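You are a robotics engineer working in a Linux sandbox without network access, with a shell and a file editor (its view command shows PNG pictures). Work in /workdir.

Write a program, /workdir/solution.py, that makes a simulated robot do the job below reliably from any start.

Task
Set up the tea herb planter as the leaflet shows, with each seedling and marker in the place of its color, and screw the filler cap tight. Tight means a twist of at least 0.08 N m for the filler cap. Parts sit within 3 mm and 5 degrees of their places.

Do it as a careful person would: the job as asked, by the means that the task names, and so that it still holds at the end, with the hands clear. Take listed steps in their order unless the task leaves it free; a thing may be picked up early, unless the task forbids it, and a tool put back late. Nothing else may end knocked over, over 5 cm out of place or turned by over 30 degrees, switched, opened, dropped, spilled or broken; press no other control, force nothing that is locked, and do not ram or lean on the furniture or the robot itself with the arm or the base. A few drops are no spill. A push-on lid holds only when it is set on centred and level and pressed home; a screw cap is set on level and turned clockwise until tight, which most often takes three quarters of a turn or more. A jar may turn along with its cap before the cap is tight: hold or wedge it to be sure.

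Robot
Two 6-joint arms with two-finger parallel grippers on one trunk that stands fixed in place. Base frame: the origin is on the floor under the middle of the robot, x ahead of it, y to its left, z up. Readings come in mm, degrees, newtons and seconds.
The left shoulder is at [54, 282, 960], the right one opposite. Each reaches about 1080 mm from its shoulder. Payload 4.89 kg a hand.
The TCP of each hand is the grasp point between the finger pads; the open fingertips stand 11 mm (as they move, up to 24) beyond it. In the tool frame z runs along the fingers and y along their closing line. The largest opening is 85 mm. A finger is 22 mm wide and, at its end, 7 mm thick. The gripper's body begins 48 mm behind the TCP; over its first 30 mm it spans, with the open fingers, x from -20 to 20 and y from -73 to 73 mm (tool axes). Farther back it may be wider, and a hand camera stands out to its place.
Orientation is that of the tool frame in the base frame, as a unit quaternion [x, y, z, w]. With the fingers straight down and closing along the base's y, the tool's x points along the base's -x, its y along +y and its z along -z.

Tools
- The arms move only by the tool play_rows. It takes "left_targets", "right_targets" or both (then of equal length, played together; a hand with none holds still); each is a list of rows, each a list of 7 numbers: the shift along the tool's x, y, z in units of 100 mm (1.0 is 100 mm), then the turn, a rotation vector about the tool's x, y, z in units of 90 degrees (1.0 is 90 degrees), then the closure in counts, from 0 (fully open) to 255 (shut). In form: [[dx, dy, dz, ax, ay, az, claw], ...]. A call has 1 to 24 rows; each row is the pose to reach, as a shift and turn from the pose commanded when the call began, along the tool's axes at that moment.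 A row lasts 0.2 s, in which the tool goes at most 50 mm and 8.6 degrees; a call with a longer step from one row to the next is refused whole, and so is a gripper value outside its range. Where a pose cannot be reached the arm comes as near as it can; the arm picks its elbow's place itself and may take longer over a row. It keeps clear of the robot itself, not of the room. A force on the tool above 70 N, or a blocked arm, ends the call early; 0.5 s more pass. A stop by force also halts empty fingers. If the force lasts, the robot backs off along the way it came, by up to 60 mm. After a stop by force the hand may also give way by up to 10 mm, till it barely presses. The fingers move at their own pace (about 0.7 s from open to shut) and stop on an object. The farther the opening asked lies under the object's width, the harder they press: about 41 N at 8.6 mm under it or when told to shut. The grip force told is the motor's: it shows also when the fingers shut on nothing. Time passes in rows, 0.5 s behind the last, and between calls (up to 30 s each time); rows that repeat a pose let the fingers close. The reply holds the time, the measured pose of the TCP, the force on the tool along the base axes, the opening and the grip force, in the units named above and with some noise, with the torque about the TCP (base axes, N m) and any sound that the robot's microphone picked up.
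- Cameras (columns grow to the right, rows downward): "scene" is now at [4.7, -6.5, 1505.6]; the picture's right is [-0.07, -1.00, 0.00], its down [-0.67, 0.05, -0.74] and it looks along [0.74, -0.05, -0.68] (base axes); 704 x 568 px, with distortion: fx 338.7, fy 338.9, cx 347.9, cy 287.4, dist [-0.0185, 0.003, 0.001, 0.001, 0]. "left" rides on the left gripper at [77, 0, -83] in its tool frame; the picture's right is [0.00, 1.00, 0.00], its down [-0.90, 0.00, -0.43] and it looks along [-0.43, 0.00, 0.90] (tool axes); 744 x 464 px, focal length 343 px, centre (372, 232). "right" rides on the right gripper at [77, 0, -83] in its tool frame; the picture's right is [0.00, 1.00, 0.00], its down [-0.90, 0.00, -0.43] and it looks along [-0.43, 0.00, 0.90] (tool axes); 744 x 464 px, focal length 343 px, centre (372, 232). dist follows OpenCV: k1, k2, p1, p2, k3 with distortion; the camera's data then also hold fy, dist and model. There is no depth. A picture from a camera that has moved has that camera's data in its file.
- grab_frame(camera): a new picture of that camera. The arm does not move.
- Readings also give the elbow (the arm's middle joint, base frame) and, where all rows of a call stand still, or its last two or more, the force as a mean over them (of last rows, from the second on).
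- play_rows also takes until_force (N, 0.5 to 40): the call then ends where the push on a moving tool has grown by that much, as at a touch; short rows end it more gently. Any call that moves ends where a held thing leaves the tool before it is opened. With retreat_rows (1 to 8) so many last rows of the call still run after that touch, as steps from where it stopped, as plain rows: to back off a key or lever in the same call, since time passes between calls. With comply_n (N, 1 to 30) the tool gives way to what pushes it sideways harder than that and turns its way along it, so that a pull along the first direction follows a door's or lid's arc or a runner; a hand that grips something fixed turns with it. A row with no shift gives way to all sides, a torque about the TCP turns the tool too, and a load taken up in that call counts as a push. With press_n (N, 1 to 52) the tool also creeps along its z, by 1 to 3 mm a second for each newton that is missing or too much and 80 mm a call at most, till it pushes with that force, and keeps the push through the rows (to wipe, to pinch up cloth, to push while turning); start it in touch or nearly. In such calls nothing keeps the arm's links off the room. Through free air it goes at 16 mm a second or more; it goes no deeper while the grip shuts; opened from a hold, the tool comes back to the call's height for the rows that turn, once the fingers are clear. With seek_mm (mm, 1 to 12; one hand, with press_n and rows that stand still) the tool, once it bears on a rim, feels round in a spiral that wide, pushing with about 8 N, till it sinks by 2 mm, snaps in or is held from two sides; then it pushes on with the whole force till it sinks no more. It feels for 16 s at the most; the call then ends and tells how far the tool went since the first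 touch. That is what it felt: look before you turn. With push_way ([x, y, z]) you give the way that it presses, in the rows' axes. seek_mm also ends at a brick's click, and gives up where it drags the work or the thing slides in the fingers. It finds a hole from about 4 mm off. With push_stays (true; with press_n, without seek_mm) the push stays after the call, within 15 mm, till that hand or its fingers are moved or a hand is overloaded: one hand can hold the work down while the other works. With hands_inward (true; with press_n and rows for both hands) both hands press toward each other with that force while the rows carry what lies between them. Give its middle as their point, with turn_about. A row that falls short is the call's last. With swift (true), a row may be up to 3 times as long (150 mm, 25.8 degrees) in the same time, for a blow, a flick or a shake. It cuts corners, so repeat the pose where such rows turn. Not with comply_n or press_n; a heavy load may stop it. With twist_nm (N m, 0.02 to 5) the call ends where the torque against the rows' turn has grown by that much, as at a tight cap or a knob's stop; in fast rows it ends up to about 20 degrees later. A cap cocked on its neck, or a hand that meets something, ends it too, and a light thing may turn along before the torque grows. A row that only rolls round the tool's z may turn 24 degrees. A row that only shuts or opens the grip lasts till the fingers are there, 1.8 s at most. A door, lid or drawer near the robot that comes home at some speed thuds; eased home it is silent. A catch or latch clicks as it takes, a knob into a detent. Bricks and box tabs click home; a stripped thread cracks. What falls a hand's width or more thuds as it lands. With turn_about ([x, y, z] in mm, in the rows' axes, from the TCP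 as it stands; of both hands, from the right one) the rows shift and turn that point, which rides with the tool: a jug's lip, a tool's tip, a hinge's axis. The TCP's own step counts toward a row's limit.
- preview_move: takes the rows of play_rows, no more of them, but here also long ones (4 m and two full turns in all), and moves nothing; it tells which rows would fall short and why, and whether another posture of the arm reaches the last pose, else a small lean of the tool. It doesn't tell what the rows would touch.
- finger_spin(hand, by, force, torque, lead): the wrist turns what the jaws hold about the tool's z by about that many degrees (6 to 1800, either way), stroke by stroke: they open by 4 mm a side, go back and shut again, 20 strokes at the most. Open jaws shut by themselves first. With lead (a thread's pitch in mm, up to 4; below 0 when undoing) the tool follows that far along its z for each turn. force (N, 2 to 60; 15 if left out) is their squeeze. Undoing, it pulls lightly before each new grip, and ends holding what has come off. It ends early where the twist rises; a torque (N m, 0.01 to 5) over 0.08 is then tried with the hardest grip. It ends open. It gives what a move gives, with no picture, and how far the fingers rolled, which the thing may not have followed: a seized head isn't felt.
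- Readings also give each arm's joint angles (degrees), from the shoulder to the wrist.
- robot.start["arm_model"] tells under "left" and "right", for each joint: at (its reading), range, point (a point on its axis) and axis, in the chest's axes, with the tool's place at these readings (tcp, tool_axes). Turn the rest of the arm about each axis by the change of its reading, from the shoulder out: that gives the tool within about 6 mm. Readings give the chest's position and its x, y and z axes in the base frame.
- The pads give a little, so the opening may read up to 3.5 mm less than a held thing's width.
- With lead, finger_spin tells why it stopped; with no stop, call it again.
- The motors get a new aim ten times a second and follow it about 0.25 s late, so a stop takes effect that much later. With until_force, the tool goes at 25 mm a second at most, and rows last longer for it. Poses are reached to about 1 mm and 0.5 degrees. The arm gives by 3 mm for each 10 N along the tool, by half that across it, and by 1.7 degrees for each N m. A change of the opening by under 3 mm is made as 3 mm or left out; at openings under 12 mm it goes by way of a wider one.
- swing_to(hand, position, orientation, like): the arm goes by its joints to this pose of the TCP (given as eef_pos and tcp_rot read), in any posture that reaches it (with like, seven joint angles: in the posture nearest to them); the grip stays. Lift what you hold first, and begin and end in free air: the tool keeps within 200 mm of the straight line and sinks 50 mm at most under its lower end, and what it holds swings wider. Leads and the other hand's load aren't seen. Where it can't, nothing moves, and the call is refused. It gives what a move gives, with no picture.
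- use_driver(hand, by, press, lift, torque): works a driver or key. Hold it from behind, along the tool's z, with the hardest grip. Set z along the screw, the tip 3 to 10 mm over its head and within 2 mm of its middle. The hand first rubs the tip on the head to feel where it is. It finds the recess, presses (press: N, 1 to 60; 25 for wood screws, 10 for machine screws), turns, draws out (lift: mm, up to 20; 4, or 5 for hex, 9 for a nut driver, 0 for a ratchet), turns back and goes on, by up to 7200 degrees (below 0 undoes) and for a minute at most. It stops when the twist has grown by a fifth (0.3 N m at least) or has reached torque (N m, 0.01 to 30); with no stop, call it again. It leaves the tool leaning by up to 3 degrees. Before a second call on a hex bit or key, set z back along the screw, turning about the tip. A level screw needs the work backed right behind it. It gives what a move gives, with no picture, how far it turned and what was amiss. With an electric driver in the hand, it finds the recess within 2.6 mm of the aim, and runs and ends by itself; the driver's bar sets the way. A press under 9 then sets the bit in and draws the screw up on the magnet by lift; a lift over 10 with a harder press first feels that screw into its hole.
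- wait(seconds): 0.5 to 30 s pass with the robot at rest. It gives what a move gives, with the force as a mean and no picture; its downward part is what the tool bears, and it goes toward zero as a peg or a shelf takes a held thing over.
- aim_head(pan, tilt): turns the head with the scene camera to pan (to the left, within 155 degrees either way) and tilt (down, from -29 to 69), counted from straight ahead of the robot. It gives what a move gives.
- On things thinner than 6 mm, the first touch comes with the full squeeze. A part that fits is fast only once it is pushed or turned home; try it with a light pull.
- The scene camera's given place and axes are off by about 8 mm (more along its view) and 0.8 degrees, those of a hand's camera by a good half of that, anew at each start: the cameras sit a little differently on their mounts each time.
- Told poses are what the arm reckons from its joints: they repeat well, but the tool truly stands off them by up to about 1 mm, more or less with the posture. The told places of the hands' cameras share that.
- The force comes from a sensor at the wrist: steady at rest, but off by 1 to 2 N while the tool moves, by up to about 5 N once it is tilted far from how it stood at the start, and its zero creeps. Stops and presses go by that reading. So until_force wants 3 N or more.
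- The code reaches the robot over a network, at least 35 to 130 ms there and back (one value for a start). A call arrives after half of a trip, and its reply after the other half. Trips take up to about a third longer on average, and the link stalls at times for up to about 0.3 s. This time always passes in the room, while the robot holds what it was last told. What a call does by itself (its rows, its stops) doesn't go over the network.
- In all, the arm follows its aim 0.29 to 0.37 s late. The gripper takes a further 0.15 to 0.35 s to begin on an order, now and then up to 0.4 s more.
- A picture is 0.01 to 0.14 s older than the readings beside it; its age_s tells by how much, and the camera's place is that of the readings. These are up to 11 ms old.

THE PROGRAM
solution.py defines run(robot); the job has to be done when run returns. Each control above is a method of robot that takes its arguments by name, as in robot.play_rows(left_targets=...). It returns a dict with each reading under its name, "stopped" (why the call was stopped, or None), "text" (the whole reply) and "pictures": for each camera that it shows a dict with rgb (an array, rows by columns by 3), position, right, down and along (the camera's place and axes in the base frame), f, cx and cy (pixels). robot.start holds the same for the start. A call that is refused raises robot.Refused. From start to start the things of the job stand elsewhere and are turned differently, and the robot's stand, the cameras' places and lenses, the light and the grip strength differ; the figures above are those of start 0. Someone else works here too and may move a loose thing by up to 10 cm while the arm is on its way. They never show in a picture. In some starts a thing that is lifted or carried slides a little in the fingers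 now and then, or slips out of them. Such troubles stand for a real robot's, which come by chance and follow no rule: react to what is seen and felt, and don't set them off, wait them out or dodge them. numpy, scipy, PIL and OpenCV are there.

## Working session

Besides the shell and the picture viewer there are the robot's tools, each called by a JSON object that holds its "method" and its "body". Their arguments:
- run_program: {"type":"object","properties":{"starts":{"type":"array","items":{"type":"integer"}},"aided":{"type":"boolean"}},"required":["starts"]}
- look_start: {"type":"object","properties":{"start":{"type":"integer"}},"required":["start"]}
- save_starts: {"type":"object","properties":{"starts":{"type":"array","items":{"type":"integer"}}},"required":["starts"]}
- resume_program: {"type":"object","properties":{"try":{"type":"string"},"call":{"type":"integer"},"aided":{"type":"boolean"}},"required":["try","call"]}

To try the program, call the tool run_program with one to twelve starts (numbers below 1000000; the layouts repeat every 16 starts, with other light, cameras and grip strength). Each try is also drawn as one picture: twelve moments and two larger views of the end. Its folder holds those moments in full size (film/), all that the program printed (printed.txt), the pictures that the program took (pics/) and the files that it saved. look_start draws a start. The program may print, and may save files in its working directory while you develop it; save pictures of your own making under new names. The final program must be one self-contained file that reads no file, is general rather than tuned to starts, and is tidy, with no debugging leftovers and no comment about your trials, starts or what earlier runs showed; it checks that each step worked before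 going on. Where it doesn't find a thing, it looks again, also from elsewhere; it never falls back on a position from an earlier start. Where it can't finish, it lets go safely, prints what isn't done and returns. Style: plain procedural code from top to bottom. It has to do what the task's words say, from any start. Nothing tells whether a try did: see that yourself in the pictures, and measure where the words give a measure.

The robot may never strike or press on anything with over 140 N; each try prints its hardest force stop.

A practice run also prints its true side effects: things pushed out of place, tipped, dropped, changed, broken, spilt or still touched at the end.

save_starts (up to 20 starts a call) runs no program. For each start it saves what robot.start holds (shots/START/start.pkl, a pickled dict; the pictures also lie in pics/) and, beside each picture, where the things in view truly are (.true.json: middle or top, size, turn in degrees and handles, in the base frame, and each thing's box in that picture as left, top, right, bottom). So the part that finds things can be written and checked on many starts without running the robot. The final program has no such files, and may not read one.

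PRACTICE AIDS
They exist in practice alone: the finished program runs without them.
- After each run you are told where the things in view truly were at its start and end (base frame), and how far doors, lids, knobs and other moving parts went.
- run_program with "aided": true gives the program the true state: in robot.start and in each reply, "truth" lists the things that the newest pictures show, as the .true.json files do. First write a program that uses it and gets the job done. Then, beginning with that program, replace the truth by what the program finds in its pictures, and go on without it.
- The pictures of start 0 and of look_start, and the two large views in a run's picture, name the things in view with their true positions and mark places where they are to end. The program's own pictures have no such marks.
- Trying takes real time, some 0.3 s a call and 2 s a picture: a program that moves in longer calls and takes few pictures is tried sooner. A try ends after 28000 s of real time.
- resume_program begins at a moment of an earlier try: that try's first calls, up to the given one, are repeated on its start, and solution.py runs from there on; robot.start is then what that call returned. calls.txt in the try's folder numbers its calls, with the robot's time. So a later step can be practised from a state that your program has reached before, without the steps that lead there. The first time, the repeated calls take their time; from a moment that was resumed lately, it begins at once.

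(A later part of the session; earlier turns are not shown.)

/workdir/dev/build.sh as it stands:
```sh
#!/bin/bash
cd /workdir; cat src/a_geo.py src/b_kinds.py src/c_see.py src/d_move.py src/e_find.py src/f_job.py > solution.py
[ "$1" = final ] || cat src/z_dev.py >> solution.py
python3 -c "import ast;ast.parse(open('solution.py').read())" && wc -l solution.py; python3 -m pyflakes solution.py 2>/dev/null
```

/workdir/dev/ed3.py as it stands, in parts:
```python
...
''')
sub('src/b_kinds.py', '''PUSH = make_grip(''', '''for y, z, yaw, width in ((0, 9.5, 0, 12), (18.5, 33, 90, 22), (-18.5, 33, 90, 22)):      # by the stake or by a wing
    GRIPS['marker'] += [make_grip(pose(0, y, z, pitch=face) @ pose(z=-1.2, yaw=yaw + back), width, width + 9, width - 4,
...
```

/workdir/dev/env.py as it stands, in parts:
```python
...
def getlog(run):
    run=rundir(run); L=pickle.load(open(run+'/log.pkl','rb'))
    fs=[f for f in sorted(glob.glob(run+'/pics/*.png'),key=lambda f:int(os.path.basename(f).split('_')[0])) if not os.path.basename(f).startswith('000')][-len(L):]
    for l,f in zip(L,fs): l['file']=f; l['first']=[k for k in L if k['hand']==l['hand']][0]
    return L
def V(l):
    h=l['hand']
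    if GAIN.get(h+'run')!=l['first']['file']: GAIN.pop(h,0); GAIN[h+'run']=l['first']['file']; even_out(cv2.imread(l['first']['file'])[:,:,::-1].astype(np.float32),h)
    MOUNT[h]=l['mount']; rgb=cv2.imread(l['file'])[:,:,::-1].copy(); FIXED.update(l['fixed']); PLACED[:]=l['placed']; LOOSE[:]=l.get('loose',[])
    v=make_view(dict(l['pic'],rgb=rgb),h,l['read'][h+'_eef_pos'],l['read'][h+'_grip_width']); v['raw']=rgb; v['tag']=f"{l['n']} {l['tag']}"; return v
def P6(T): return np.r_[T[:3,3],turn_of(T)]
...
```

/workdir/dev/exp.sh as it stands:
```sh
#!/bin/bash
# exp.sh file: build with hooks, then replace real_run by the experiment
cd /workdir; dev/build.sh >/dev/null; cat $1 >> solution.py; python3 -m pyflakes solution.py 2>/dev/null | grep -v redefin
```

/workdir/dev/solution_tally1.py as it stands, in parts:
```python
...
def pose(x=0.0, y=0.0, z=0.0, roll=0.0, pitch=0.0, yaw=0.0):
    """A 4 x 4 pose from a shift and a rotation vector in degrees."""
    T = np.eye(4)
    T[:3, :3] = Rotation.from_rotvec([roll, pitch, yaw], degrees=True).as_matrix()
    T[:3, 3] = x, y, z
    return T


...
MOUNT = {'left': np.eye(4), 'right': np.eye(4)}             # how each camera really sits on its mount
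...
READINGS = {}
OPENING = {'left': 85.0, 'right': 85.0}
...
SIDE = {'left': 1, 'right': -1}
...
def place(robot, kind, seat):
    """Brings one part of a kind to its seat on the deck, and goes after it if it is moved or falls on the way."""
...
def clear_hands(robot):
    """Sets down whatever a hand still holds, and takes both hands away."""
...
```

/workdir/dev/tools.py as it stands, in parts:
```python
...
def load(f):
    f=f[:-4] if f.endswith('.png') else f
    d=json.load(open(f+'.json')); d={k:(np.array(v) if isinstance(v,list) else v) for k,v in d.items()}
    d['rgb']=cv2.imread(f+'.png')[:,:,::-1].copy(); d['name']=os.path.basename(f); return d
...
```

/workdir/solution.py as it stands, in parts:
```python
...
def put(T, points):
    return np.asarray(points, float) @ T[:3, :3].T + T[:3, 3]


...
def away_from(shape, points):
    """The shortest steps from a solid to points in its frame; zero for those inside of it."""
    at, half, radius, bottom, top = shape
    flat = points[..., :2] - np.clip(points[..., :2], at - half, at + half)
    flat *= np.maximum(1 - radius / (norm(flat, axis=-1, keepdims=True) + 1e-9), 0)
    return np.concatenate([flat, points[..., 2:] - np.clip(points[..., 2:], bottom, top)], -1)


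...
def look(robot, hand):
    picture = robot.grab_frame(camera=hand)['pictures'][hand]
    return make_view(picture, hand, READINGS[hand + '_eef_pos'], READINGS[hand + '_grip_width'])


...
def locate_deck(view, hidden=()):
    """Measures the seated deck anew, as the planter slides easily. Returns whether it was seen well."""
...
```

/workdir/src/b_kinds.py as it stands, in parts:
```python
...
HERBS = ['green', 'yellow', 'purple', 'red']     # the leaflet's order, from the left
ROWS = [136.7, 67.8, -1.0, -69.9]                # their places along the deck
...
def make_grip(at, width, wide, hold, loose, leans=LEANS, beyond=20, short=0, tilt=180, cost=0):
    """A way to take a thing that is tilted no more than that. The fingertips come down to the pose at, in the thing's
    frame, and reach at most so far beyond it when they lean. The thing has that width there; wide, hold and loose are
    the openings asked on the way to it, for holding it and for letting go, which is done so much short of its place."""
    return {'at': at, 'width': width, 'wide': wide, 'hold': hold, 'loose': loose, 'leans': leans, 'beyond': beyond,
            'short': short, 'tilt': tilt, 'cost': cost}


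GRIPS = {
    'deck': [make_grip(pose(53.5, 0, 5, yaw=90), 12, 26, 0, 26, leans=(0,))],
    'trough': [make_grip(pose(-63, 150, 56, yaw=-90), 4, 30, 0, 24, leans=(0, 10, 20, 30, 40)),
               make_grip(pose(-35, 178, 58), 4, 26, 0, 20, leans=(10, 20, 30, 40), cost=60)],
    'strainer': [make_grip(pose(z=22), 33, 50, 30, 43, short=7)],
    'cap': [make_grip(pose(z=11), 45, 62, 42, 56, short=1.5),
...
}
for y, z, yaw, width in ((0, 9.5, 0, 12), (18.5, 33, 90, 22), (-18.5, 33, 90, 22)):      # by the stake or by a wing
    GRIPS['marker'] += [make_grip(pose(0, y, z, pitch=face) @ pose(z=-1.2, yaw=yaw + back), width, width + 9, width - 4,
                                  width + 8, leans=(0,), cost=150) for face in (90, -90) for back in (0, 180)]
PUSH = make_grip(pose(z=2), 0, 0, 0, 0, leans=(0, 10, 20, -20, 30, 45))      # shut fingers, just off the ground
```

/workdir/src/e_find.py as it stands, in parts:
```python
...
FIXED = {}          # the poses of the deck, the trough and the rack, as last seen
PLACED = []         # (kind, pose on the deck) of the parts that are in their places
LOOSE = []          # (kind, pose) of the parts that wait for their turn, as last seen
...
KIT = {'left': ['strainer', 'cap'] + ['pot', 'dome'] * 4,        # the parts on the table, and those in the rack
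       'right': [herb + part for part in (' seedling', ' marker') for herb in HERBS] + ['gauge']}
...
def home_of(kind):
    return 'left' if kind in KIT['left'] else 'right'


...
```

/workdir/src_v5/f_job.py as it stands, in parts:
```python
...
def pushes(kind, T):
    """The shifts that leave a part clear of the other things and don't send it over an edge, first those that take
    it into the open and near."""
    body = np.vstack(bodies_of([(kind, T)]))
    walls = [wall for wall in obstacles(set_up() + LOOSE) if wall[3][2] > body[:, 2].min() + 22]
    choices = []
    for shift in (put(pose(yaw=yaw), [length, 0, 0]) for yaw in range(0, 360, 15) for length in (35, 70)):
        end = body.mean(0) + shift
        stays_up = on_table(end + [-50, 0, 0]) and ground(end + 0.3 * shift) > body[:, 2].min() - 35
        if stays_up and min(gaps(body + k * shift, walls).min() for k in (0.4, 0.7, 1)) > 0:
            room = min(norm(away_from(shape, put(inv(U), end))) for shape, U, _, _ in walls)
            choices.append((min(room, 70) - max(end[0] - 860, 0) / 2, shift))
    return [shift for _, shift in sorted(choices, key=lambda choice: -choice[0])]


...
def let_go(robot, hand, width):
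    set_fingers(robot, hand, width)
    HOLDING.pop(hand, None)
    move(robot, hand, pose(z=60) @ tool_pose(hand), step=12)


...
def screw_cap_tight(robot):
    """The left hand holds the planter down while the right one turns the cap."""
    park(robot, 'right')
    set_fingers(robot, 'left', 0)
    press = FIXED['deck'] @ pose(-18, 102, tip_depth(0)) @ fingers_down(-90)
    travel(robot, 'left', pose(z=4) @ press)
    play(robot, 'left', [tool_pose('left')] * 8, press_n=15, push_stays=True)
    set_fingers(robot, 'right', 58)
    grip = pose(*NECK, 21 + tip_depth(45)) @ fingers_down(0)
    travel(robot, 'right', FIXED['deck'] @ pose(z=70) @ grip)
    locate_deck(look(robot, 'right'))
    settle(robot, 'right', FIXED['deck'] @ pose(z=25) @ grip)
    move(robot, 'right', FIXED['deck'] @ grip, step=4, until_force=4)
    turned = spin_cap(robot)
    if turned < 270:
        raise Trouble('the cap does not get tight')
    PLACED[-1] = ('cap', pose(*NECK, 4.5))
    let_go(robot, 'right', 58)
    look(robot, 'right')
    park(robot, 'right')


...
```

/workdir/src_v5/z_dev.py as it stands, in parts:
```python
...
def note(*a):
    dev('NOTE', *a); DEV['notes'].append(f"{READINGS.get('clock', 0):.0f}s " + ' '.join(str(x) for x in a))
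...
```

View /workdir/v/a.png

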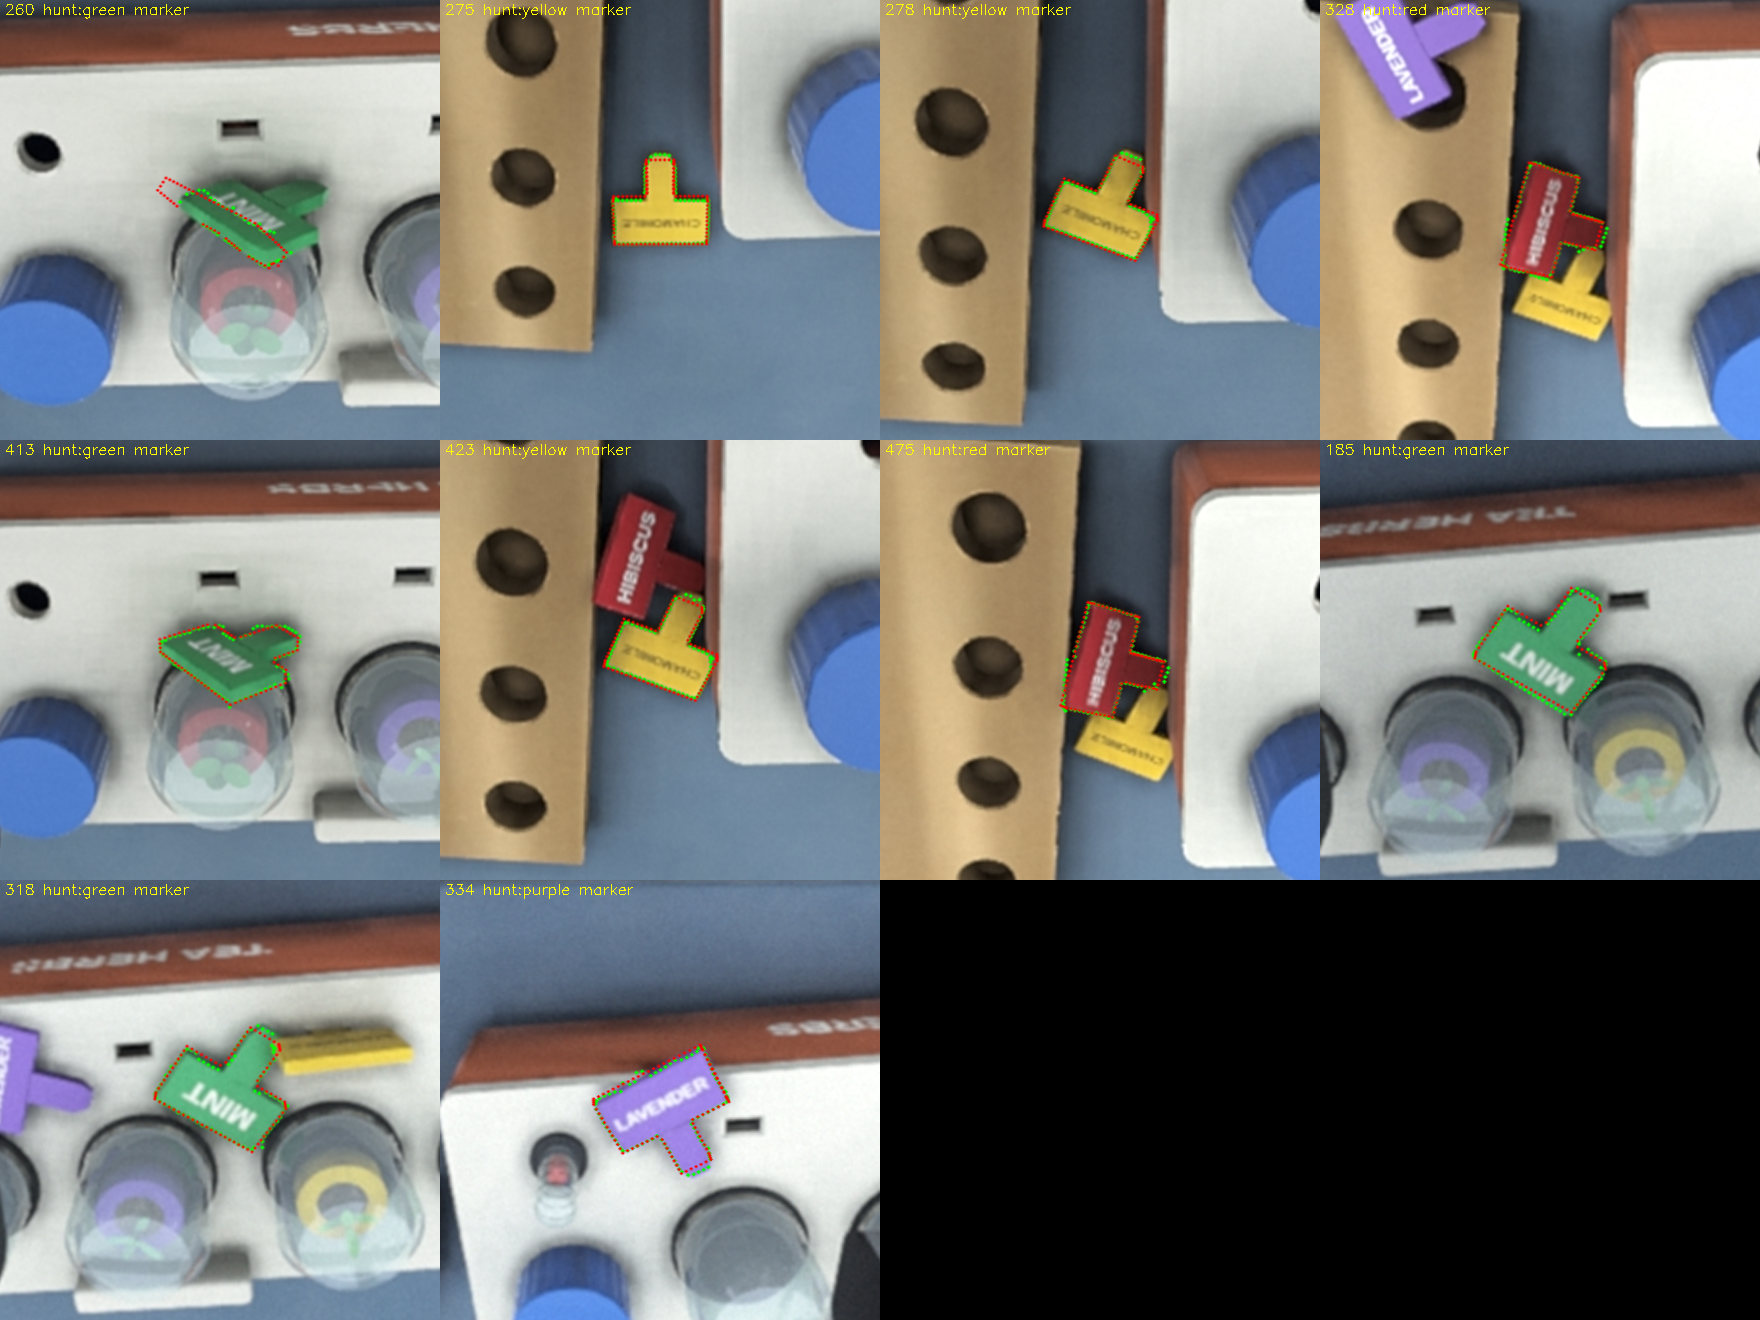

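```bash
cd /workdir; python3 - <<'EOF'
s=open('src/b_kinds.py').read()
old=s[s.index("for y, z, yaw, width in ((0, 9.5"):s.index("PUSH = ")]
new='''for y, z, yaw, width in ((0, 9.5, 0, 12), (18.5, 33, 90, 22), (-18.5, 33, 90, 22)):      # by the stake or by a wing
    for face, back in product((90, -90), (0, 180)):
        GRIPS['marker'].append(make_grip(pose(0, y, z, pitch=face) @ pose(z=-1.2, yaw=yaw + back), width, width + 9,
                                         width - 4, width + 8, (0, 10, -10, 20, -20), cost=150))
'''
open('src/b_kinds.py','w').write(s.replace(old,new))
EOF
python3 dev/t33.py 043_start32,043_start36 marker | cut -c1-170; cat dev/x9.py | head -30; for s in 218 219 220 221 222 224; do python3 - <<EOF
import pickle
L=pickle.load(open('runs/045_start$s/log.pkl','rb'))
calls=[l.split() for l in open('runs/045_start$s/calls.txt')]
g=[int(c[0]) for c in calls if c[3]=='grab_frame']
out=[]
for n in (2,6,10,14):
    k=[l['n'] for l in L if len(l['placed'])==n and l['tag']=='survey'][0]; out.append((n,k,g[k]))
print($s,out)
EOF
done
```

```text
32 2103.4 green marker [ 744. -117.  822.   51.  -90.] -> [ 775.1 -134.7  819.4   63.9 -146.9] 0.42 None 3s
32 2210.9 yellow marker [ 865. -275.  742.   90.   -1.] -> [ 864.8 -275.   742.5   90.    -0.7] 0.81 ('right', 22, False, array([761.7, 167.5, 742.5,  90. , 150. ])) 8s
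32 2297.8 yellow marker [ 838. -273.  742.   90.    0.] -> [ 838.5 -272.7  742.5   90.    -0.4] 0.86 None 11s
32 2352.7 yellow marker [ 805. -256.  746.   94.  -24.] -> [ 804.7 -256.3  746.3   94.4  -23.6] 0.83 None 3s
32 2415.6 purple marker [ 750. -352.  770.   93.  -80.] -> [ 750.4 -352.3  765.5   90.   -80.2] 0.79 ('right', 42, True, array([722.3, -74.8, 798.4,   0. ,  92. ])) 3s
32 2805.6 purple marker [ 699. -298.  769.   91.  -67.] -> [ 698.9 -298.7  765.5   90.   -66.9] 0.81 ('right', 42, True, array([722.3, -74.8, 798.4,   0. ,  92. ])) 3s
32 3009.5 red marker [ 800. -253.  742.   68. -120.] -> [ 799.6 -253.   742.3   68.  -119.5] 0.67 None 3s
32 3611.4 green marker [ 741. -115.  822.   53.  -90.] -> [ 741.1 -114.7  822.2   53.   -90.3] 0.62 None 3s
32 3703.4 yellow marker [ 805. -257.  746.   94.  -23.] -> [ 804.6 -256.6  745.9   94.   -23.1] 0.84 None 3s
32 3867.1 purple marker [ 699. -299.  768.   90.  -66.] -> [ 698.8 -299.6  765.5   90.   -66. ] 0.81 ('right', 42, True, array([722.3, -74.8, 798.4,   0. ,  92. ])) 3s
32 4070.4 purple marker [ 686. -192.  822.   90.  -21.] -> [ 685.2 -191.9  822.5   90.   -20.9] 0.76 ('right', 22, False, array([761.7, 167.5, 742.5,  90. , 150. ])) 6s
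32 4152.7 purple marker [ 690. -219.  822.   90.   -4.] -> [ 690.1 -219.1  822.5   90.    -4.5] 0.81 ('right', 42, True, array([722.3, -74.8, 798.4,   0. ,  92. ])) 3s
32 4219.7 purple marker [720. -75. 798.   0.   0.] -> [720.4 -75.4 798.1   0.    0. ] 0.77 ('right', 42, True, array([722.3, -74.8, 798.4,   0. ,  92. ])) 3s
32 4289.1 red marker [ 800. -254.  743.   68. -118.] -> [ 800.3 -253.7  742.6   68.1 -118.1] 0.72 None 4s
36 1860.5 green marker [711. -22. 829.  95. -34.] -> [711.3 -20.7 822.5  90.  -33.1] 0.78 ('right', 12, False, array([718.3, 247.5, 742.5,  90. ,  30. ])) 6s
36 1914.3 yellow marker [ 893. -414.  746.    0.    0.] -> [ 892.6 -414.   746.4    0.     0. ] 0.86 ('right', 42, True, array([715.6,  -7.4, 798.3,   0. ,  85.8])) 3s
043_start36 2033.0 no spots
36 2450.9 purple marker [740. -91. 826.  90. -99.] -> [740.6 -90.9 822.5  90.  -98.5] 0.75 ('right', 22, False, array([761.7, 167.5, 742.5,  90. , 150. ])) 5s
36 3059.1 green marker [711. -25. 822.  90. -32.] -> [710.9 -24.8 822.5  90.  -32.4] 0.86 None 3s
36 3139.8 purple marker [ 738.  -89.  822.   90. -105.] -> [ 737.8  -89.1  822.5   90.  -104.9] 0.77 ('right', 22, False, array([761.7, 167.5, 742.5,  90. , 150. ])) 5s
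36 3195.5 purple marker [ 743. -157.  822.   90. -151.] -> [ 742.9 -157.3  822.5   90.  -151.1] 0.81 ('right', 22, False, array([740. , 155. , 742.5,  90. ,  90. ])) 7s
def restore(robot, run, n):
    L = pickle.load(open(f'/workdir/runs/{run}/log.pkl', 'rb'))[:n + 1]
    for l in L: MOUNT[l['hand']] = l['mount']; OPENING[l['hand']] = round(l['read'][l['hand'] + '_grip_width'])
    FIXED.update(L[-1]['fixed']); PLACED[:] = L[-1]['placed']; LOOSE[:] = L[-1]['loose']; READINGS.update(robot.start)
    return L
def real_run(robot):
    restore(robot, '037_start36', 195); OPENING['right'] = 85; KIT['left'].remove('strainer'); kind = 'yellow seedling'
    park(robot, 'right'); survey(robot, 'left', 'dome')
    hand, T = hunt(robot, 'left', kind, [np.array([716, 186, 755])])
    for z in (20, 27, 34):
        grip = make_grip(pose(z=z), 28, 44, 28, 40, leans=(90, -90, 105, -105))
        GRIPS['seedling'] = [grip]
        plan = plan_move('left', kind, T); tool = plan['start'] @ plan['grasp']
        set_fingers(robot, 'left', 44); travel(robot, 'left', pose(z=55) @ tool); move(robot, 'left', tool, step=5, until_force=4); o = []
        for ask in np.arange(30, 24, -0.67):
            set_fingers(robot, 'left', 36); w = set_fingers(robot, 'left', ask); play(robot, 'left', [tool_pose('left')] * 3)
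            o.append(f"{ask:.1f}:{READINGS['left_grip_width']}/{READINGS['left_grip_force']}")
            if READINGS['left_grip_force'] > 1.1: break
        print(z, *o)
        for dz in (10, 30):
            move(robot, 'left', pose(z=dz) @ tool, step=12); look(robot, 'left')
            print('  ', dz, READINGS['left_grip_force'], [(t['centre'], t['tilt']) for t in DEV['log'][-1]['truth'] if 'chamomile seed' in t['name']])
        move(robot, 'left', pose(z=1) @ tool, step=5); let_go(robot, 'left', 40)
        hand, T = hunt(robot, 'left', kind, [middle_of(kind, T)])
218 [(2, 35, 142), (6, 55, 244), (10, 75, 344), (14, 95, 445)]
219 [(2, 35, 142), (6, 55, 240), (10, 75, 339), (14, 95, 440)]
220 [(2, 35, 144), (6, 55, 246), (10, 75, 345), (14, 95, 446)]
221 [(2, 35, 146), (6, 55, 247), (10, 75, 345), (14, 95, 445)]
222 [(2, 35, 144), (6, 55, 244), (10, 75, 344), (14, 95, 446)]
224 [(2, 35, 146), (6, 55, 247), (10, 75, 346), (14, 95, 448)]
```

```bash
cd /workdir; cat > dev/x10.py <<'EOF'

import glob
def restore(robot):
    READINGS.update(robot.start)
    for f in sorted(glob.glob('/workdir/runs/045_start2*/log.pkl')):
        L = pickle.load(open(f, 'rb'))
        for n, l in enumerate(L):
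            if abs(l['read']['clock'] - READINGS['clock']) < 0.25 and norm(np.array(l['read'][l['hand'] + '_eef_pos']) - READINGS[l['hand'] + '_eef_pos']) < 0.05 and l['tag'] == 'survey':
                for k in L[:n + 1]: MOUNT[k['hand']] = k['mount']
                for h in SIDE: OPENING[h] = round(READINGS[h + '_grip_width'])
                FIXED.update(l['fixed']); PLACED[:] = l['placed']; LOOSE[:] = l['loose']
                return print('from', f[-24:-8], n)
    raise Exception('no state')
def place_all(robot, parts):
    later = []
    for k, (kind, seat) in enumerate(parts + parts):
        if k >= len(parts) and k - len(parts) not in later: continue
        try:
            place(robot, kind, seat); note('OK', kind)
        except Trouble as t:
            note('TROUBLE', str(t)[:90])
            if 'hand did not' in str(t): raise
            clear_hands(robot); DEV['dropped'] = None
            if k < len(parts) and 'nowhere' not in str(t): later.append(k)
            else: KIT[home_of(kind)].remove(kind)
def real_run(robot):
    restore(robot)
    DEV['drop'] = dict(seedling=4, marker=4, gauge=0, dome=4, pot=4)
    n = len(PLACED)
    if n == 2: place_all(robot, [('pot', pose(8, y, -40)) for y in ROWS[::-1]])
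    if n == 6: place_all(robot, [(herb + ' seedling', pose(8, y, -36)) for herb, y in zip(HERBS, ROWS)])
    if n == 10: place_all(robot, [('dome', pose(8, y, 2.5)) for y in ROWS[::-1]])
    if n == 14: place_all(robot, [(herb + ' marker', pose(-44, y, -22)) for herb, y in zip(HERBS, ROWS)])
    clear_hands(robot)
EOF
dev/exp.sh dev/x10.py
```

```text
(no output)
```

{"method": "resume_program", "body": {"try": "045_start218", "call": 444}}

```text
start 218: the program ran to its end; ended at 826 s after 0 calls; force stops 0; side effects: none; picture: runs/046_start218/film.png
truly, at the start (base frame, mm): planter trough middle [955.0, -48.0, 776.0], turned -92.0 degrees; planter deck middle [776.0, -52.0, 758.0], turned -93.0 degrees; filler strainer middle [755.0, 370.0, 760.0], turned -110.0 degrees; net pot middle [717.0, 186.0, 766.0], turned -103.0 degrees; net pot middle [714.0, 298.0, 766.0], turned -84.0 degrees; net pot middle [805.0, 198.0, 766.0], turned -91.0 degrees; net pot middle [810.0, 273.0, 766.0], turned -90.0 degrees; mint seedling middle [831.0, -296.0, 784.0], turned -86.0 degrees; chamomile seedling middle [719.0, -303.0, 784.0], turned -86.0 degrees; lavender seedling middle [887.0, -292.0, 784.0], turned -86.0 degrees; hibiscus seedling middle [775.0, -300.0, 784.0], turned -86.0 degrees; seedling dome middle [882.0, 197.0, 763.0], turned -86.0 degrees; seedling dome middle [885.0, 291.0, 763.0], turned -100.0 degrees; seedling dome middle [951.0, 182.0, 763.0], turned -86.0 degrees; seedling dome middle [1034.0, 243.0, 763.0], turned -110.0 degrees; mint marker middle [779.0, -363.0, 767.0], turned -86.0 degrees
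truly, at the end (base frame, mm): planter trough middle [778.0, -50.0, 776.0], turned -93.0 degrees; planter deck middle [778.0, -51.0, 822.0], turned -93.0 degrees; filler strainer middle [797.0, -190.0, 824.0], turned -123.0 degrees; net pot middle [784.0, -122.0, 807.0], turned -120.0 degrees; net pot middle [792.0, 85.0, 807.0], turned -41.0 degrees; net pot middle [786.0, -52.0, 807.0], turned -63.0 degrees; net pot middle [789.0, 16.0, 807.0], turned -47.0 degrees; mint seedling middle [794.0, 85.0, 823.0], turned -93.0 degrees; chamomile seedling middle [790.0, 16.0, 823.0], turned -92.0 degrees; lavender seedling middle [787.0, -53.0, 823.0], turned -92.0 degrees; hibiscus seedling middle [784.0, -121.0, 823.0], turned -93.0 degrees; seedling dome middle [783.0, -122.0, 847.0], turned -134.0 degrees; seedling dome middle [790.0, 16.0, 847.0], turned -58.0 degrees; seedling dome middle [787.0, -53.0, 847.0], turned -133.0 degrees; seedling dome middle [793.0, 85.0, 847.0], turned 157.0 degrees; mint marker middle [779.0, -363.0, 767.0], turned -86.0 degrees
Traceback (most recent call last):
  File "solution.py", line 1482, in run
    real_run(robot)
    ~~~~~~~~^^^^^^^
  File "solution.py", line 1513, in real_run
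    restore(robot)
    ~~~~~~~^^^^^^^
  File "solution.py", line 1499, in restore
    raise Exception('no state')
Exception: no state

placed 0 cpu 0
```

{"method": "resume_program", "body": {"try": "045_start219", "call": 439}}

```text
start 219: the program ran to its end; ended at 818 s after 0 calls; force stops 0; side effects: none; picture: runs/047_start219/film.png
truly, at the start (base frame, mm): planter trough middle [952.0, -57.0, 776.0], turned -98.0 degrees; planter deck middle [775.0, -56.0, 758.0], turned -90.0 degrees; filler strainer middle [814.0, 372.0, 760.0], turned -80.0 degrees; net pot middle [723.0, 182.0, 766.0], turned -106.0 degrees; net pot middle [709.0, 277.0, 766.0], turned -124.0 degrees; net pot middle [810.0, 177.0, 766.0], turned -92.0 degrees; net pot middle [811.0, 273.0, 766.0], turned -94.0 degrees; mint seedling middle [873.0, -347.0, 784.0], turned -63.0 degrees; chamomile seedling middle [774.0, -398.0, 784.0], turned -63.0 degrees; lavender seedling middle [923.0, -322.0, 784.0], turned -63.0 degrees; hibiscus seedling middle [824.0, -373.0, 784.0], turned -63.0 degrees; seedling dome middle [903.0, 180.0, 763.0], turned -98.0 degrees; seedling dome middle [892.0, 305.0, 763.0], turned -64.0 degrees; seedling dome middle [1061.0, 185.0, 763.0], turned -102.0 degrees; seedling dome middle [1006.0, 282.0, 763.0], turned -54.0 degrees; mint marker middle [852.0, -429.0, 767.0], turned -63.0 degrees
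truly, at the end (base frame, mm): planter trough middle [777.0, -54.0, 776.0], turned -90.0 degrees; planter deck middle [777.0, -54.0, 822.0], turned -90.0 degrees; filler strainer middle [801.0, -193.0, 824.0], turned -98.0 degrees; net pot middle [785.0, -55.0, 807.0], turned -107.0 degrees; net pot middle [785.0, 83.0, 807.0], turned -169.0 degrees; net pot middle [786.0, -124.0, 807.0], turned -78.0 degrees; net pot middle [785.0, 14.0, 807.0], turned -139.0 degrees; mint seedling middle [786.0, 82.0, 823.0], turned -60.0 degrees; chamomile seedling middle [785.0, 15.0, 823.0], turned -61.0 degrees; lavender seedling middle [785.0, -54.0, 823.0], turned -61.0 degrees; hibiscus seedling middle [785.0, -123.0, 823.0], turned -60.0 degrees; seedling dome middle [786.0, -124.0, 847.0], turned -129.0 degrees; seedling dome middle [786.0, 14.0, 847.0], turned -19.0 degrees; seedling dome middle [785.0, -55.0, 847.0], turned -133.0 degrees; seedling dome middle [786.0, 83.0, 847.0], turned -100.0 degrees; mint marker middle [852.0, -429.0, 767.0], turned -63.0 degrees
Traceback (most recent call last):
  File "solution.py", line 1482, in run
    real_run(robot)
    ~~~~~~~~^^^^^^^
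  File "solution.py", line 1513, in real_run
    restore(robot)
    ~~~~~~~^^^^^^^
  File "solution.py", line 1499, in restore
    raise Exception('no state')
Exception: no state

placed 0 cpu 0
```

```bash
cd /workdir; sed -n '440,447p' runs/045_start218/calls.txt; python3 - <<'EOF'
import pickle
L=pickle.load(open('runs/045_start218/log.pkl','rb'))
for l in L[94:97]: print(l['n'],l['tag'],l['read']['clock'],l['read'][l['hand']+'_eef_pos'],l['pic']['f'])
s=open('dev/x10.py').read()
a=s.index("    for f in sorted(glob"); b=s.index("def place_all")
s=s[:a]+'''    f0 = robot.grab_frame(camera='right')['pictures']['right']['f']; c = []
    for f in sorted(glob.glob('/workdir/runs/045_start2*/log.pkl')):
        L = pickle.load(open(f, 'rb'))
        c += [(abs(L[0]['pic']['f'] - f0) * 1000 + abs(l['read']['clock'] - READINGS['clock']), n, f, L) for n, l in enumerate(L) if l['tag'] == 'survey']
    d, n, f, L = min(c, key=lambda x: x[0]); l = L[n]
    for k in L[:n + 1]: MOUNT[k['hand']] = k['mount']
    for h in SIDE: OPENING[h] = round(READINGS[h + '_grip_width'])
    FIXED.update(l['fixed']); PLACED[:] = l['placed']; LOOSE[:] = l['loose']
    print('from', f[-20:-8], n, round(d, 1))
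'''+s[b:]
open('dev/x10.py','w').write(s)
EOF
dev/exp.sh dev/x10.py
```

```text
440 818.3 s play_rows
441 820.5 s play_rows
442 820.5 s grab_frame
443 824.0 s play_rows
444 826.1 s play_rows
445 826.2 s grab_frame
446 827.8 s play_rows
447 827.8 s grab_frame
94 place:dome 820.5 [797.1, 89.3, 929.6] 343.2
95 survey 826.1 [789.9, -350.2, 1029.4] 343.2
96 survey 827.8 [860.4, -410.2, 1000.3] 343.2
```

{"method": "resume_program", "body": {"try": "045_start218", "call": 444}}

```text
start 218: the program ran to its end; ended at 2163 s after 506 calls; force stops 0; side effects: none; picture: runs/048_start218/film.png
truly, at the start (base frame, mm): planter trough middle [955.0, -48.0, 776.0], turned -92.0 degrees; planter deck middle [776.0, -52.0, 758.0], turned -93.0 degrees; filler strainer middle [755.0, 370.0, 760.0], turned -110.0 degrees; net pot middle [717.0, 186.0, 766.0], turned -103.0 degrees; net pot middle [714.0, 298.0, 766.0], turned -84.0 degrees; net pot middle [805.0, 198.0, 766.0], turned -91.0 degrees; net pot middle [810.0, 273.0, 766.0], turned -90.0 degrees; mint seedling middle [831.0, -296.0, 784.0], turned -86.0 degrees; chamomile seedling middle [719.0, -303.0, 784.0], turned -86.0 degrees; lavender seedling middle [887.0, -292.0, 784.0], turned -86.0 degrees; hibiscus seedling middle [775.0, -300.0, 784.0], turned -86.0 degrees; seedling dome middle [882.0, 197.0, 763.0], turned -86.0 degrees; seedling dome middle [885.0, 291.0, 763.0], turned -100.0 degrees; seedling dome middle [951.0, 182.0, 763.0], turned -86.0 degrees; seedling dome middle [1034.0, 243.0, 763.0], turned -110.0 degrees; mint marker middle [779.0, -363.0, 767.0], turned -86.0 degrees
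truly, at the end (base frame, mm): planter trough middle [778.0, -50.0, 776.0], turned -93.0 degrees; planter deck middle [778.0, -51.0, 822.0], turned -93.0 degrees; net pot middle [784.0, -121.0, 806.0], turned -120.0 degrees; net pot middle [792.0, 85.0, 806.0], turned -41.0 degrees; net pot middle [786.0, -52.0, 806.0], turned -63.0 degrees; net pot middle [789.0, 16.0, 806.0], turned -47.0 degrees; mint seedling middle [794.0, 85.0, 823.0], turned -93.0 degrees; chamomile seedling middle [790.0, 16.0, 823.0], turned -92.0 degrees; lavender seedling middle [787.0, -53.0, 823.0], turned -92.0 degrees; hibiscus seedling middle [784.0, -121.0, 823.0], turned -93.0 degrees; seedling dome middle [783.0, -122.0, 846.0], turned -134.0 degrees; seedling dome middle [790.0, 16.0, 846.0], turned -58.0 degrees; seedling dome middle [787.0, -53.0, 846.0], turned -133.0 degrees; seedling dome middle [793.0, 85.0, 846.0], turned 157.0 degrees; mint marker middle [740.0, 87.0, 820.0], turned -93.0 degrees; chamomile marker middle [737.0, 18.0, 820.0], turned 88.0 degrees
from 045_start218 95 0.0
placed 17 cpu 276 850s DROP green marker [770 -278 789]; 867s found green marker [765 -303 766 90 11]; 938s found green marker [740 -546 746 92 90]; 960s not taken green marker; 979s found green marker [739 -545 742 90 90]; 1026s OK green marker; 1052s DROP yellow marker [864 -278 780]; 1071s found yellow marker [862 -285 764 0 0]; 1128s OK yellow marker; 1161s DROP purple marker [733 -152 835]; 1336s found purple marker [728 -154 824 67 85]; 1368s not taken purple marker; 1433s found purple marker [728 -153 824 65 85]; 1468s not taken purple marker; 1606s found purple marker [728 -153 824 65 85]; 1625s TROUBLE the left wrist does not turn that far; 1660s DROP red marker [751 -164 868]; 1714s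 found red marker [742 -233 762 111 -145]; 1714s TROUBLE there is no way to take the red marker where it is; 1834s found purple marker [728 -153 824 64 85]; 1861s not taken purple marker; 1952s found purple marker [729 -153 823 65 86]; 2029s found purple marker [762 188 742 90 150]; 2090s OK purple marker; 2155s found red marker [742 -233 762 111 -145]; 2155s TROUBLE there is no way to take the red marker where it is
```

{"method": "resume_program", "body": {"try": "045_start219", "call": 439}}

```text
start 219: the program ran to its end; ended at 1607 s after 347 calls; force stops 0; side effects: herb mint marker on the floor; herb chamomile marker on the floor; herb lavender marker on the floor; picture: runs/049_start219/film.png
truly, at the start (base frame, mm): planter trough middle [952.0, -57.0, 776.0], turned -98.0 degrees; planter deck middle [775.0, -56.0, 758.0], turned -90.0 degrees; filler strainer middle [814.0, 372.0, 760.0], turned -80.0 degrees; net pot middle [723.0, 182.0, 766.0], turned -106.0 degrees; net pot middle [709.0, 277.0, 766.0], turned -124.0 degrees; net pot middle [810.0, 177.0, 766.0], turned -92.0 degrees; net pot middle [811.0, 273.0, 766.0], turned -94.0 degrees; mint seedling middle [873.0, -347.0, 784.0], turned -63.0 degrees; chamomile seedling middle [774.0, -398.0, 784.0], turned -63.0 degrees; lavender seedling middle [923.0, -322.0, 784.0], turned -63.0 degrees; hibiscus seedling middle [824.0, -373.0, 784.0], turned -63.0 degrees; seedling dome middle [903.0, 180.0, 763.0], turned -98.0 degrees; seedling dome middle [892.0, 305.0, 763.0], turned -64.0 degrees; seedling dome middle [1061.0, 185.0, 763.0], turned -102.0 degrees; seedling dome middle [1006.0, 282.0, 763.0], turned -54.0 degrees; mint marker middle [852.0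, -429.0, 767.0], turned -63.0 degrees
truly, at the end (base frame, mm): 
from 045_start219 95 0.0
placed 15 cpu 44 845s DROP green marker [769 -53 886]; 1054s TROUBLE the green marker is nowhere to be seen; 1087s DROP yellow marker [774 -49 886]; 1298s TROUBLE the yellow marker is nowhere to be seen; 1329s DROP purple marker [744 -133 877]; 1484s TROUBLE the purple marker is nowhere to be seen; 1513s DROP red marker [867 -352 778]; 1562s found red marker [860 -335 765 0 0]; 1603s OK red marker
```

```bash
cd /workdir; cp dev/solution_tally1.py solution.py; sed -n '/867.*found green/,/OK green/p' runs/048_start218/trace.txt | grep -v "colour_spots\|hunt:" | cut -c1-170; echo; sed -n '/1336.*found purple/,/1433/p' runs/048_start218/trace.txt | grep -v "colour_spots\|hunt:\|any_pose" | cut -c1-170;  grep -B6 -A3 "DROP green" runs/049_start219/trace.txt | cut -c1-170
```

```text
 867.0 NOTE found green marker [ 765 -303  766   90   11]
 867.0 next_move green marker at [ 765 -303  766   90   11] right w22 [-78.5   0. ] -> [ 740 -545  742   90   90] [-0.  0.]
 884.7 set_fingers right 31 -> 30.8 gf 0.1
 893.5 look 6 right take:green marker w 30.8 gf 0.0
 893.5 refit take green marker share 0.79 moved [-0.4  0.1  0. ]
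 900.7 play right ['until_force'] z 788.5 of 788.5 F [-0.3, -0.3, 1.4] 
 902.2 set_fingers right 18 -> 22.4 gf 19.2
 902.2 take green marker [ 18.6 -32.9  23.  -68.9 -69.5 -69.3]
 906.6 look 7 right bring:green marker w 22.4 gf 18.6
 916.4 play right ['until_force'] z 773.9 of 773.3 F [-0.3, -0.4, 1.3] 
 918.2 play right ['until_force'] z 764.8 of 765.5 F [-0.1, 0.0, 1.3] 
 919.7 set_fingers right 30 -> 30.5 gf 0.0
 938.0 any_pose green marker point [ 740.1 -519.7  750.1] -> [ 739 -545  742   90   89] 0.72
 938.0 any_pose green marker point [ 749.7 -488.3  778.6] -> [ 740 -546  746   92   90] 0.75
 938.0 any_pose green marker point [ 704.8 -512.   779. ] -> [ 765 -517  742   90 -171] 0.33
 938.0 NOTE found green marker [ 740 -546  746   92   90]
 938.0 next_move green marker at [ 740 -546  746   92   90] right w42 [ 89.5 -16.9] -> [740  87 798   0  59] [-2.6 75. ]
 945.7 set_fingers right 54 -> 54.0 gf 0.0
 949.2 look 11 right take:green marker w 54.0 gf 0.0
 949.2 refit take green marker share 0.91 moved [0.3 0.6 0. ]
 954.8 play right ['until_force'] z 768.2 of 767.7 F [-0.5, 0.0, 1.2] 
 956.6 set_fingers right 39 -> 39.2 gf 0.4
 958.1 set_fingers right 54 -> 54.0 gf 0.0
 960.2 NOTE not taken green marker
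 978.6 any_pose green marker point [ 739.  -520.3  750.3] -> [ 739 -545  742   90   90] 0.71
 978.6 any_pose green marker point [ 746.2 -488.5  778.7] -> [ 745 -524  780  149  104] 0.51
 978.6 any_pose green marker point [ 704.  -518.6  779. ] -> [ 764 -516  742   90 -169] 0.35
 978.6 NOTE found green marker [ 739 -545  742   90   90]
 978.6 next_move green marker at [ 739 -545  742   90   90] right w42 [ 89.8 -15. ] -> [740  87 798   0  59] [-2.6 75. ]
 986.1 set_fingers right 54 -> 54.0 gf 0.0
 989.6 look 15 right take:green marker w 54.0 gf 0.0
 989.6 refit take green marker share 0.91 moved [0.4 0.5 0. ]
 995.2 play right ['until_force'] z 765.9 of 765.9 F [-0.5, -0.3, 1.3] 
 996.9 set_fingers right 39 -> 42.1 gf 18.1
 996.9 take green marker [  32.8   -0.1   33.    -0.2 -105.    -0.3]
1008.8 look 16 right bring:green marker w 42.1 gf 17.7
1018.6 play right ['until_force'] z 863.4 of 863.5 F [-3.1, -1.7, 2.9] 
1022.1 play right ['until_force'] z 838.8 of 838.1 F [-3.2, -1.7, 4.7] 
1023.5 set_fingers right 49 -> 49.1 gf 0.0
1025.6 look 17 right place:green marker w 49.1 gf 0.0
1025.6 refit sits green marker share 0.88 moved [-0.  -0.5  0. ]
1025.6 NOTE OK green marker

1336.3 NOTE found purple marker [ 728 -154  824   67   85]
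1336.3 next_move purple marker at [ 728 -154  824   67   85] left w22 [-4.7 70.3] -> [762 188 742  90 150] [ 60. -20.]
1349.3 set_fingers left 31 -> 30.8 gf 0.1
1355.3 look 54 left take:purple marker w 30.8 gf 0.1
1355.3 refit take purple marker share 0.53 moved [-0.8  0.5  0. ]
1362.4 play left ['until_force'] z 859.2 of 859.6 F [-1.7, -7.5, -0.7] 
1364.0 set_fingers left 18 -> 17.6 gf 0.1
1365.5 set_fingers left 31 -> 30.8 gf 0.0
1367.6 NOTE not taken purple marker
1432.6 NOTE found purple marker [ 728 -153  824   65   85]
1432.6 next_move purple marker at [ 728 -153  824   65   85] left w22 [-4.7 70.5] -> [762 188 742  90 150] [ 60. -20.]
1450.2 set_fingers left 31 -> 30.8 gf 0.0
1456.1 look 64 left take:purple marker w 30.8 gf 0.0
1456.1 refit take purple marker share 0.74 moved [-2.4  0.3  0. ]
1463.1 play left ['until_force'] z 860.4 of 860.2 F [-1.3, -7.2, -0.5] 
1464.6 set_fingers left 18 -> 17.6 gf 0.2
1466.2 set_fingers left 31 -> 30.8 gf 0.0
1468.3 NOTE not taken purple marker
1606.0 NOTE found purple marker [ 728 -153  824   65   85]
1606.0 next_move purple marker at [ 728 -153  824   65   85] left w22 [-184.7  -79.4] -> [762 188 742  90 150] [-120.   10.]
1619.5 set_fingers left 31 -> 30.8 gf 0.0
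1624.7 NOTE TROUBLE the left wrist does not turn that far
1633.3 look 83 right survey w 85.3 gf 0.1
1635.0 look 84 right survey w 85.3 gf 0.0
1635.0 survey redm836,-359 gaug840,-413
1635.0 next_move red marker at [ 836 -359  745    0    0] right w5 [-86.1   0. ] -> [ 731 -119  798    0   69] [-92.6   0. ]
1637.8 set_fingers right 24 -> 23.5 gf 0.1
1642.7 look 85 right take:red marker w 23.5 gf 0.1
1642.7 refit take red marker share 0.92 moved [-1.1 -0.4  0. ]
1649.8 play right ['until_force'] z 801.7 of 802.2 F [-0.4, -0.3, 0.9] 
1651.5 set_fingers right 0 -> 4.9 gf 36.3
1651.5 take red marker [ -0.6   0.1  56.7 127.1 127.3  -0.2]
1660.0 set_fingers right 0 -> 0.0 gf 31.2
1660.0 NOTE DROP red marker [ 751 -164  868]
1661.5 set_fingers right 14 -> 14.0 gf 0.0
1713.7 NOTE found red marker [ 742 -233  762  111 -145]
1713.7 next_move red marker at [ 742 -233  762  111 -145] none
1713.7 NOTE TROUBLE there is no way to take the red marker where it is
1724.8 look 92 right survey w 85.3 gf 0.0
1726.5 look 93 right survey w 85.3 gf 0.1
1729.5 look 94 right survey w 85.3 gf 0.2
1732.5 look 95 right survey w 85.3 gf 0.0
1732.5 survey gaug840,-412
1833.8 NOTE found purple marker [ 728 -153  824   64   85]
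1833.8 next_move purple marker at [ 728 -153  824   64   85] left w22 [-4.8 70.9] -> [762 188 742  90 150] [ 60. -20.]
1842.5 set_fingers left 31 -> 30.8 gf 0.0
1848.4 look 111 left take:purple marker w 30.8 gf 0.1
1848.4 refit take purple marker share 0.84 moved [-2.   0.1  0. ]
1855.2 play left ['until_force'] z 860.4 of 860.2 F [-1.4, -7.6, -0.7] 
1856.7 set_fingers left 18 -> 17.6 gf 0.1
1858.5 set_fingers left 31 -> 30.8 gf 0.1
1860.6 NOTE not taken purple marker
1951.8 NOTE found purple marker [ 729 -153  823   65   86]
1951.8 next_move purple marker at [ 729 -153  823   65   86] left w22 [-4.2 70.6] -> [762 188 742  90 150] [ 60. -20.]
1960.7 set_fingers left 31 -> 30.8 gf 0.1
1967.7 look 124 left take:purple marker w 30.8 gf 0.1
1967.7 refit take purple marker share 0.78 moved [0.7 0.  0. ]
1974.7 play left ['until_force'] z 859.3 of 859.7 F [-1.6, -7.2, -0.6] 
1976.5 set_fingers left 18 -> 21.9 gf 19.0
1976.5 take purple marker [ 13.6 -32.9  31.7 -77.9  54.2  54.3]
1983.8 look 125 left bring:purple marker w 21.9 gf 18.6
1991.3 play left ['until_force'] z 858.3 of 858.3 F [0.7, 0.9, 2.4] 
1996.4 play left ['until_force'] z 814.3 of 814.9 F [0.5, 1.1, 2.5] 
2001.6 play left ['until_force'] z 772.0 of 771.5 F [0.8, 0.9, 2.3] 
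2002.9 play left ['until_force'] z 767.1 of 767.5 F [0.6, 0.8, 3.2] 
2004.4 set_fingers left 30 -> 30.0 gf 0.0
2029.2 NOTE found purple marker [762 188 742  90 150]
2029.2 next_move purple marker at [762 188 742  90 150] left w42 [149.8 -15. ] -> [734 -50 798   0  69] [-2.6 75. ]
2047.0 set_fingers left 54 -> 54.0 gf 0.1
2055.2 look 129 left take:purple marker w 54.0 gf 0.1
2055.2 refit take purple marker share 0.95 moved [-0.4 -0.5  0. ]
2061.9 play left ['until_force'] z 765.5 of 765.9 F [-0.6, -1.6, 1.1] 
2063.9 set_fingers left 39 -> 42.1 gf 17.4
2063.9 take purple marker [  32.8   -0.1   32.5   -0.2 -104.7   -0.2]
2074.2 look 130 left bring:purple marker w 42.1 gf 18.5
2084.0 play left ['until_force'] z 857.3 of 857.6 F [-1.4, -7.7, -0.4] 
2086.9 play left ['until_force'] z 838.2 of 837.9 F [-1.7, -7.4, 0.9] 
2088.2 set_fingers left 49 -> 49.1 gf 0.0
2090.4 look 131 left place:purple marker w 49.1 gf 0.1
2090.4 refit sits purple marker share 0.95 moved [ 0.8 -0.4  0. ]
2090.4 NOTE OK purple marker
2097.7 look 132 right survey w 85.3 gf 0.1
2099.4 look 133 right survey w 85.3 gf 0.1
2102.4 look 134 right survey w 85.3 gf 0.0
2105.4 look 135 right survey w 85.3 gf 0.0
2105.4 survey gaug840,-412
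2154.6 NOTE found red marker [ 742 -233  762  111 -145]
2154.6 next_move red marker at [ 742 -233  762  111 -145] none
2154.6 NOTE TROUBLE there is no way to take the red marker where it is
 827.1 look 2 right take:green marker w 54.3 gf 0.0
 827.1 refit take green marker share 0.99 moved [-0.2  0.3  0. ]
 832.7 play right ['until_force'] z 795.6 of 795.5 F [-0.1, 0.1, 0.1] 
 834.5 set_fingers right 39 -> 42.2 gf 21.2
 834.5 take green marker [   0.4   -0.    50.8   -0.1 -179.9   -0.1]
 845.0 set_fingers right 39 -> 39.1 gf 0.1
 845.0 NOTE DROP green marker [769 -53 886]
 846.5 set_fingers right 49 -> 49.0 gf 0.1
 849.9 look 3 right hunt:green marker w 85.1 gf 0.0
 854.1 look 4 right hunt:green marker w 85.1 gf 0.0
```

```bash
cd /workdir; python3 - <<'EOF'
def sub(path, old, new):
    s = open(path).read()
    assert s.count(old) == 1, (path, old, s.count(old))
    open(path, 'w').write(s.replace(old, new))
sub('src/f_job.py', """    let_go(robot, 'right', 58)
    look(robot, 'right')
""", """    let_go(robot, 'right', 58)
    locate_deck(look(robot, 'right'))
""")
sub('src/f_job.py', """            room = min(norm(away_from(shape, put(inv(U), end))) for shape, U, _, _ in walls)
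            choices.append((min(room, 70) - max(end[0] - 860, 0) / 2, shift))
""", """            room = min([70] + [norm(away_from(shape, put(inv(U), end))) for shape, U, _, _ in walls])
            choices.append((room - max(end[0] - 860, 0) / 2, shift))
""")
EOF
cat > dev/t34.py <<'EOF'
exec(open('/workdir/dev/env.py').read())
for r in sorted(glob.glob('/workdir/runs/045_*')):
    L=getlog(r); l=[l for l in L if l['tag']=='screw_cap_tight'][-1]; nxt=[k for k in L if k['tag']=='take:pot'][1]
    v=V(l); a=FIXED['deck']; ok=locate_deck(v); print(r[-3:],ok,P6(inv(a)@FIXED['deck']),P6(inv(nxt['fixed']['deck'])@FIXED['deck']))
EOF
python3 dev/t34.py; dev/build.sh final; awk 'length>120' solution.py
```

```text
209 True [ 0.1 -0.3  0.4 -0.  -0.  -0.6] [ 0.5 -0.5  1.4  0.   0.  -0.1]
218 True [ 0.8 -0.1 -0.  -0.  -0.  -0.3] [ 0.5 -0.2 -0.3  0.  -0.   0. ]
219 True [ 0.1 -0.3  0.  -0.  -0.  -0.7] [ 0.7 -0.8  0.5  0.  -0.  -0.1]
220 True [ 1.  -0.3  0.1 -0.   0.  -0.3] [-0.1 -0.4 -0.9  0.  -0.  -0.1]
221 True [-0.1 -0.6  0.3 -0.   0.  -0.6] [-0.1 -0.4 -0.7  0.   0.  -0. ]
222 True [ 0.7 -0.2 -0.  -0.  -0.  -0.3] [ 0.2  0.4  1.   0.  -0.   0. ]
223 True [ 1.1 -0.6 -0.1 -0.  -0.  -0.2] [ 0.4 -0.6 -1.1  0.   0.   0. ]
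224 True [ 0.5 -0.3  0.4 -0.   0.  -1.2] [ 0.4 -1.2  0.5  0.   0.   0. ]
225 True [ 0.1 -0.7  0.1  0.  -0.  -0.9] [-0.1 -0.4 -1.4  0.   0.  -0.1]
226 True [ 0.7 -0.3  0.1 -0.1  0.  -0. ] [-0.1 -0.4 -0.9  0.   0.   0. ]
227 True [ 0.8  0.6  0.1 -0.  -0.  -1. ] [ 0.8  0.6  0.1 -0.  -0.  -1. ]
228 True [ 0.2 -0.3 -0.4 -0.   0.  -1.1] [ 0.  -0.7 -0.6  0.   0.   0.1]
1402 solution.py
```

```bash
cd /workdir; cp solution.py dev/solution_tally2.py; rm -rf src_v6; cp -r src src_v6
```

```text
(no output)
```

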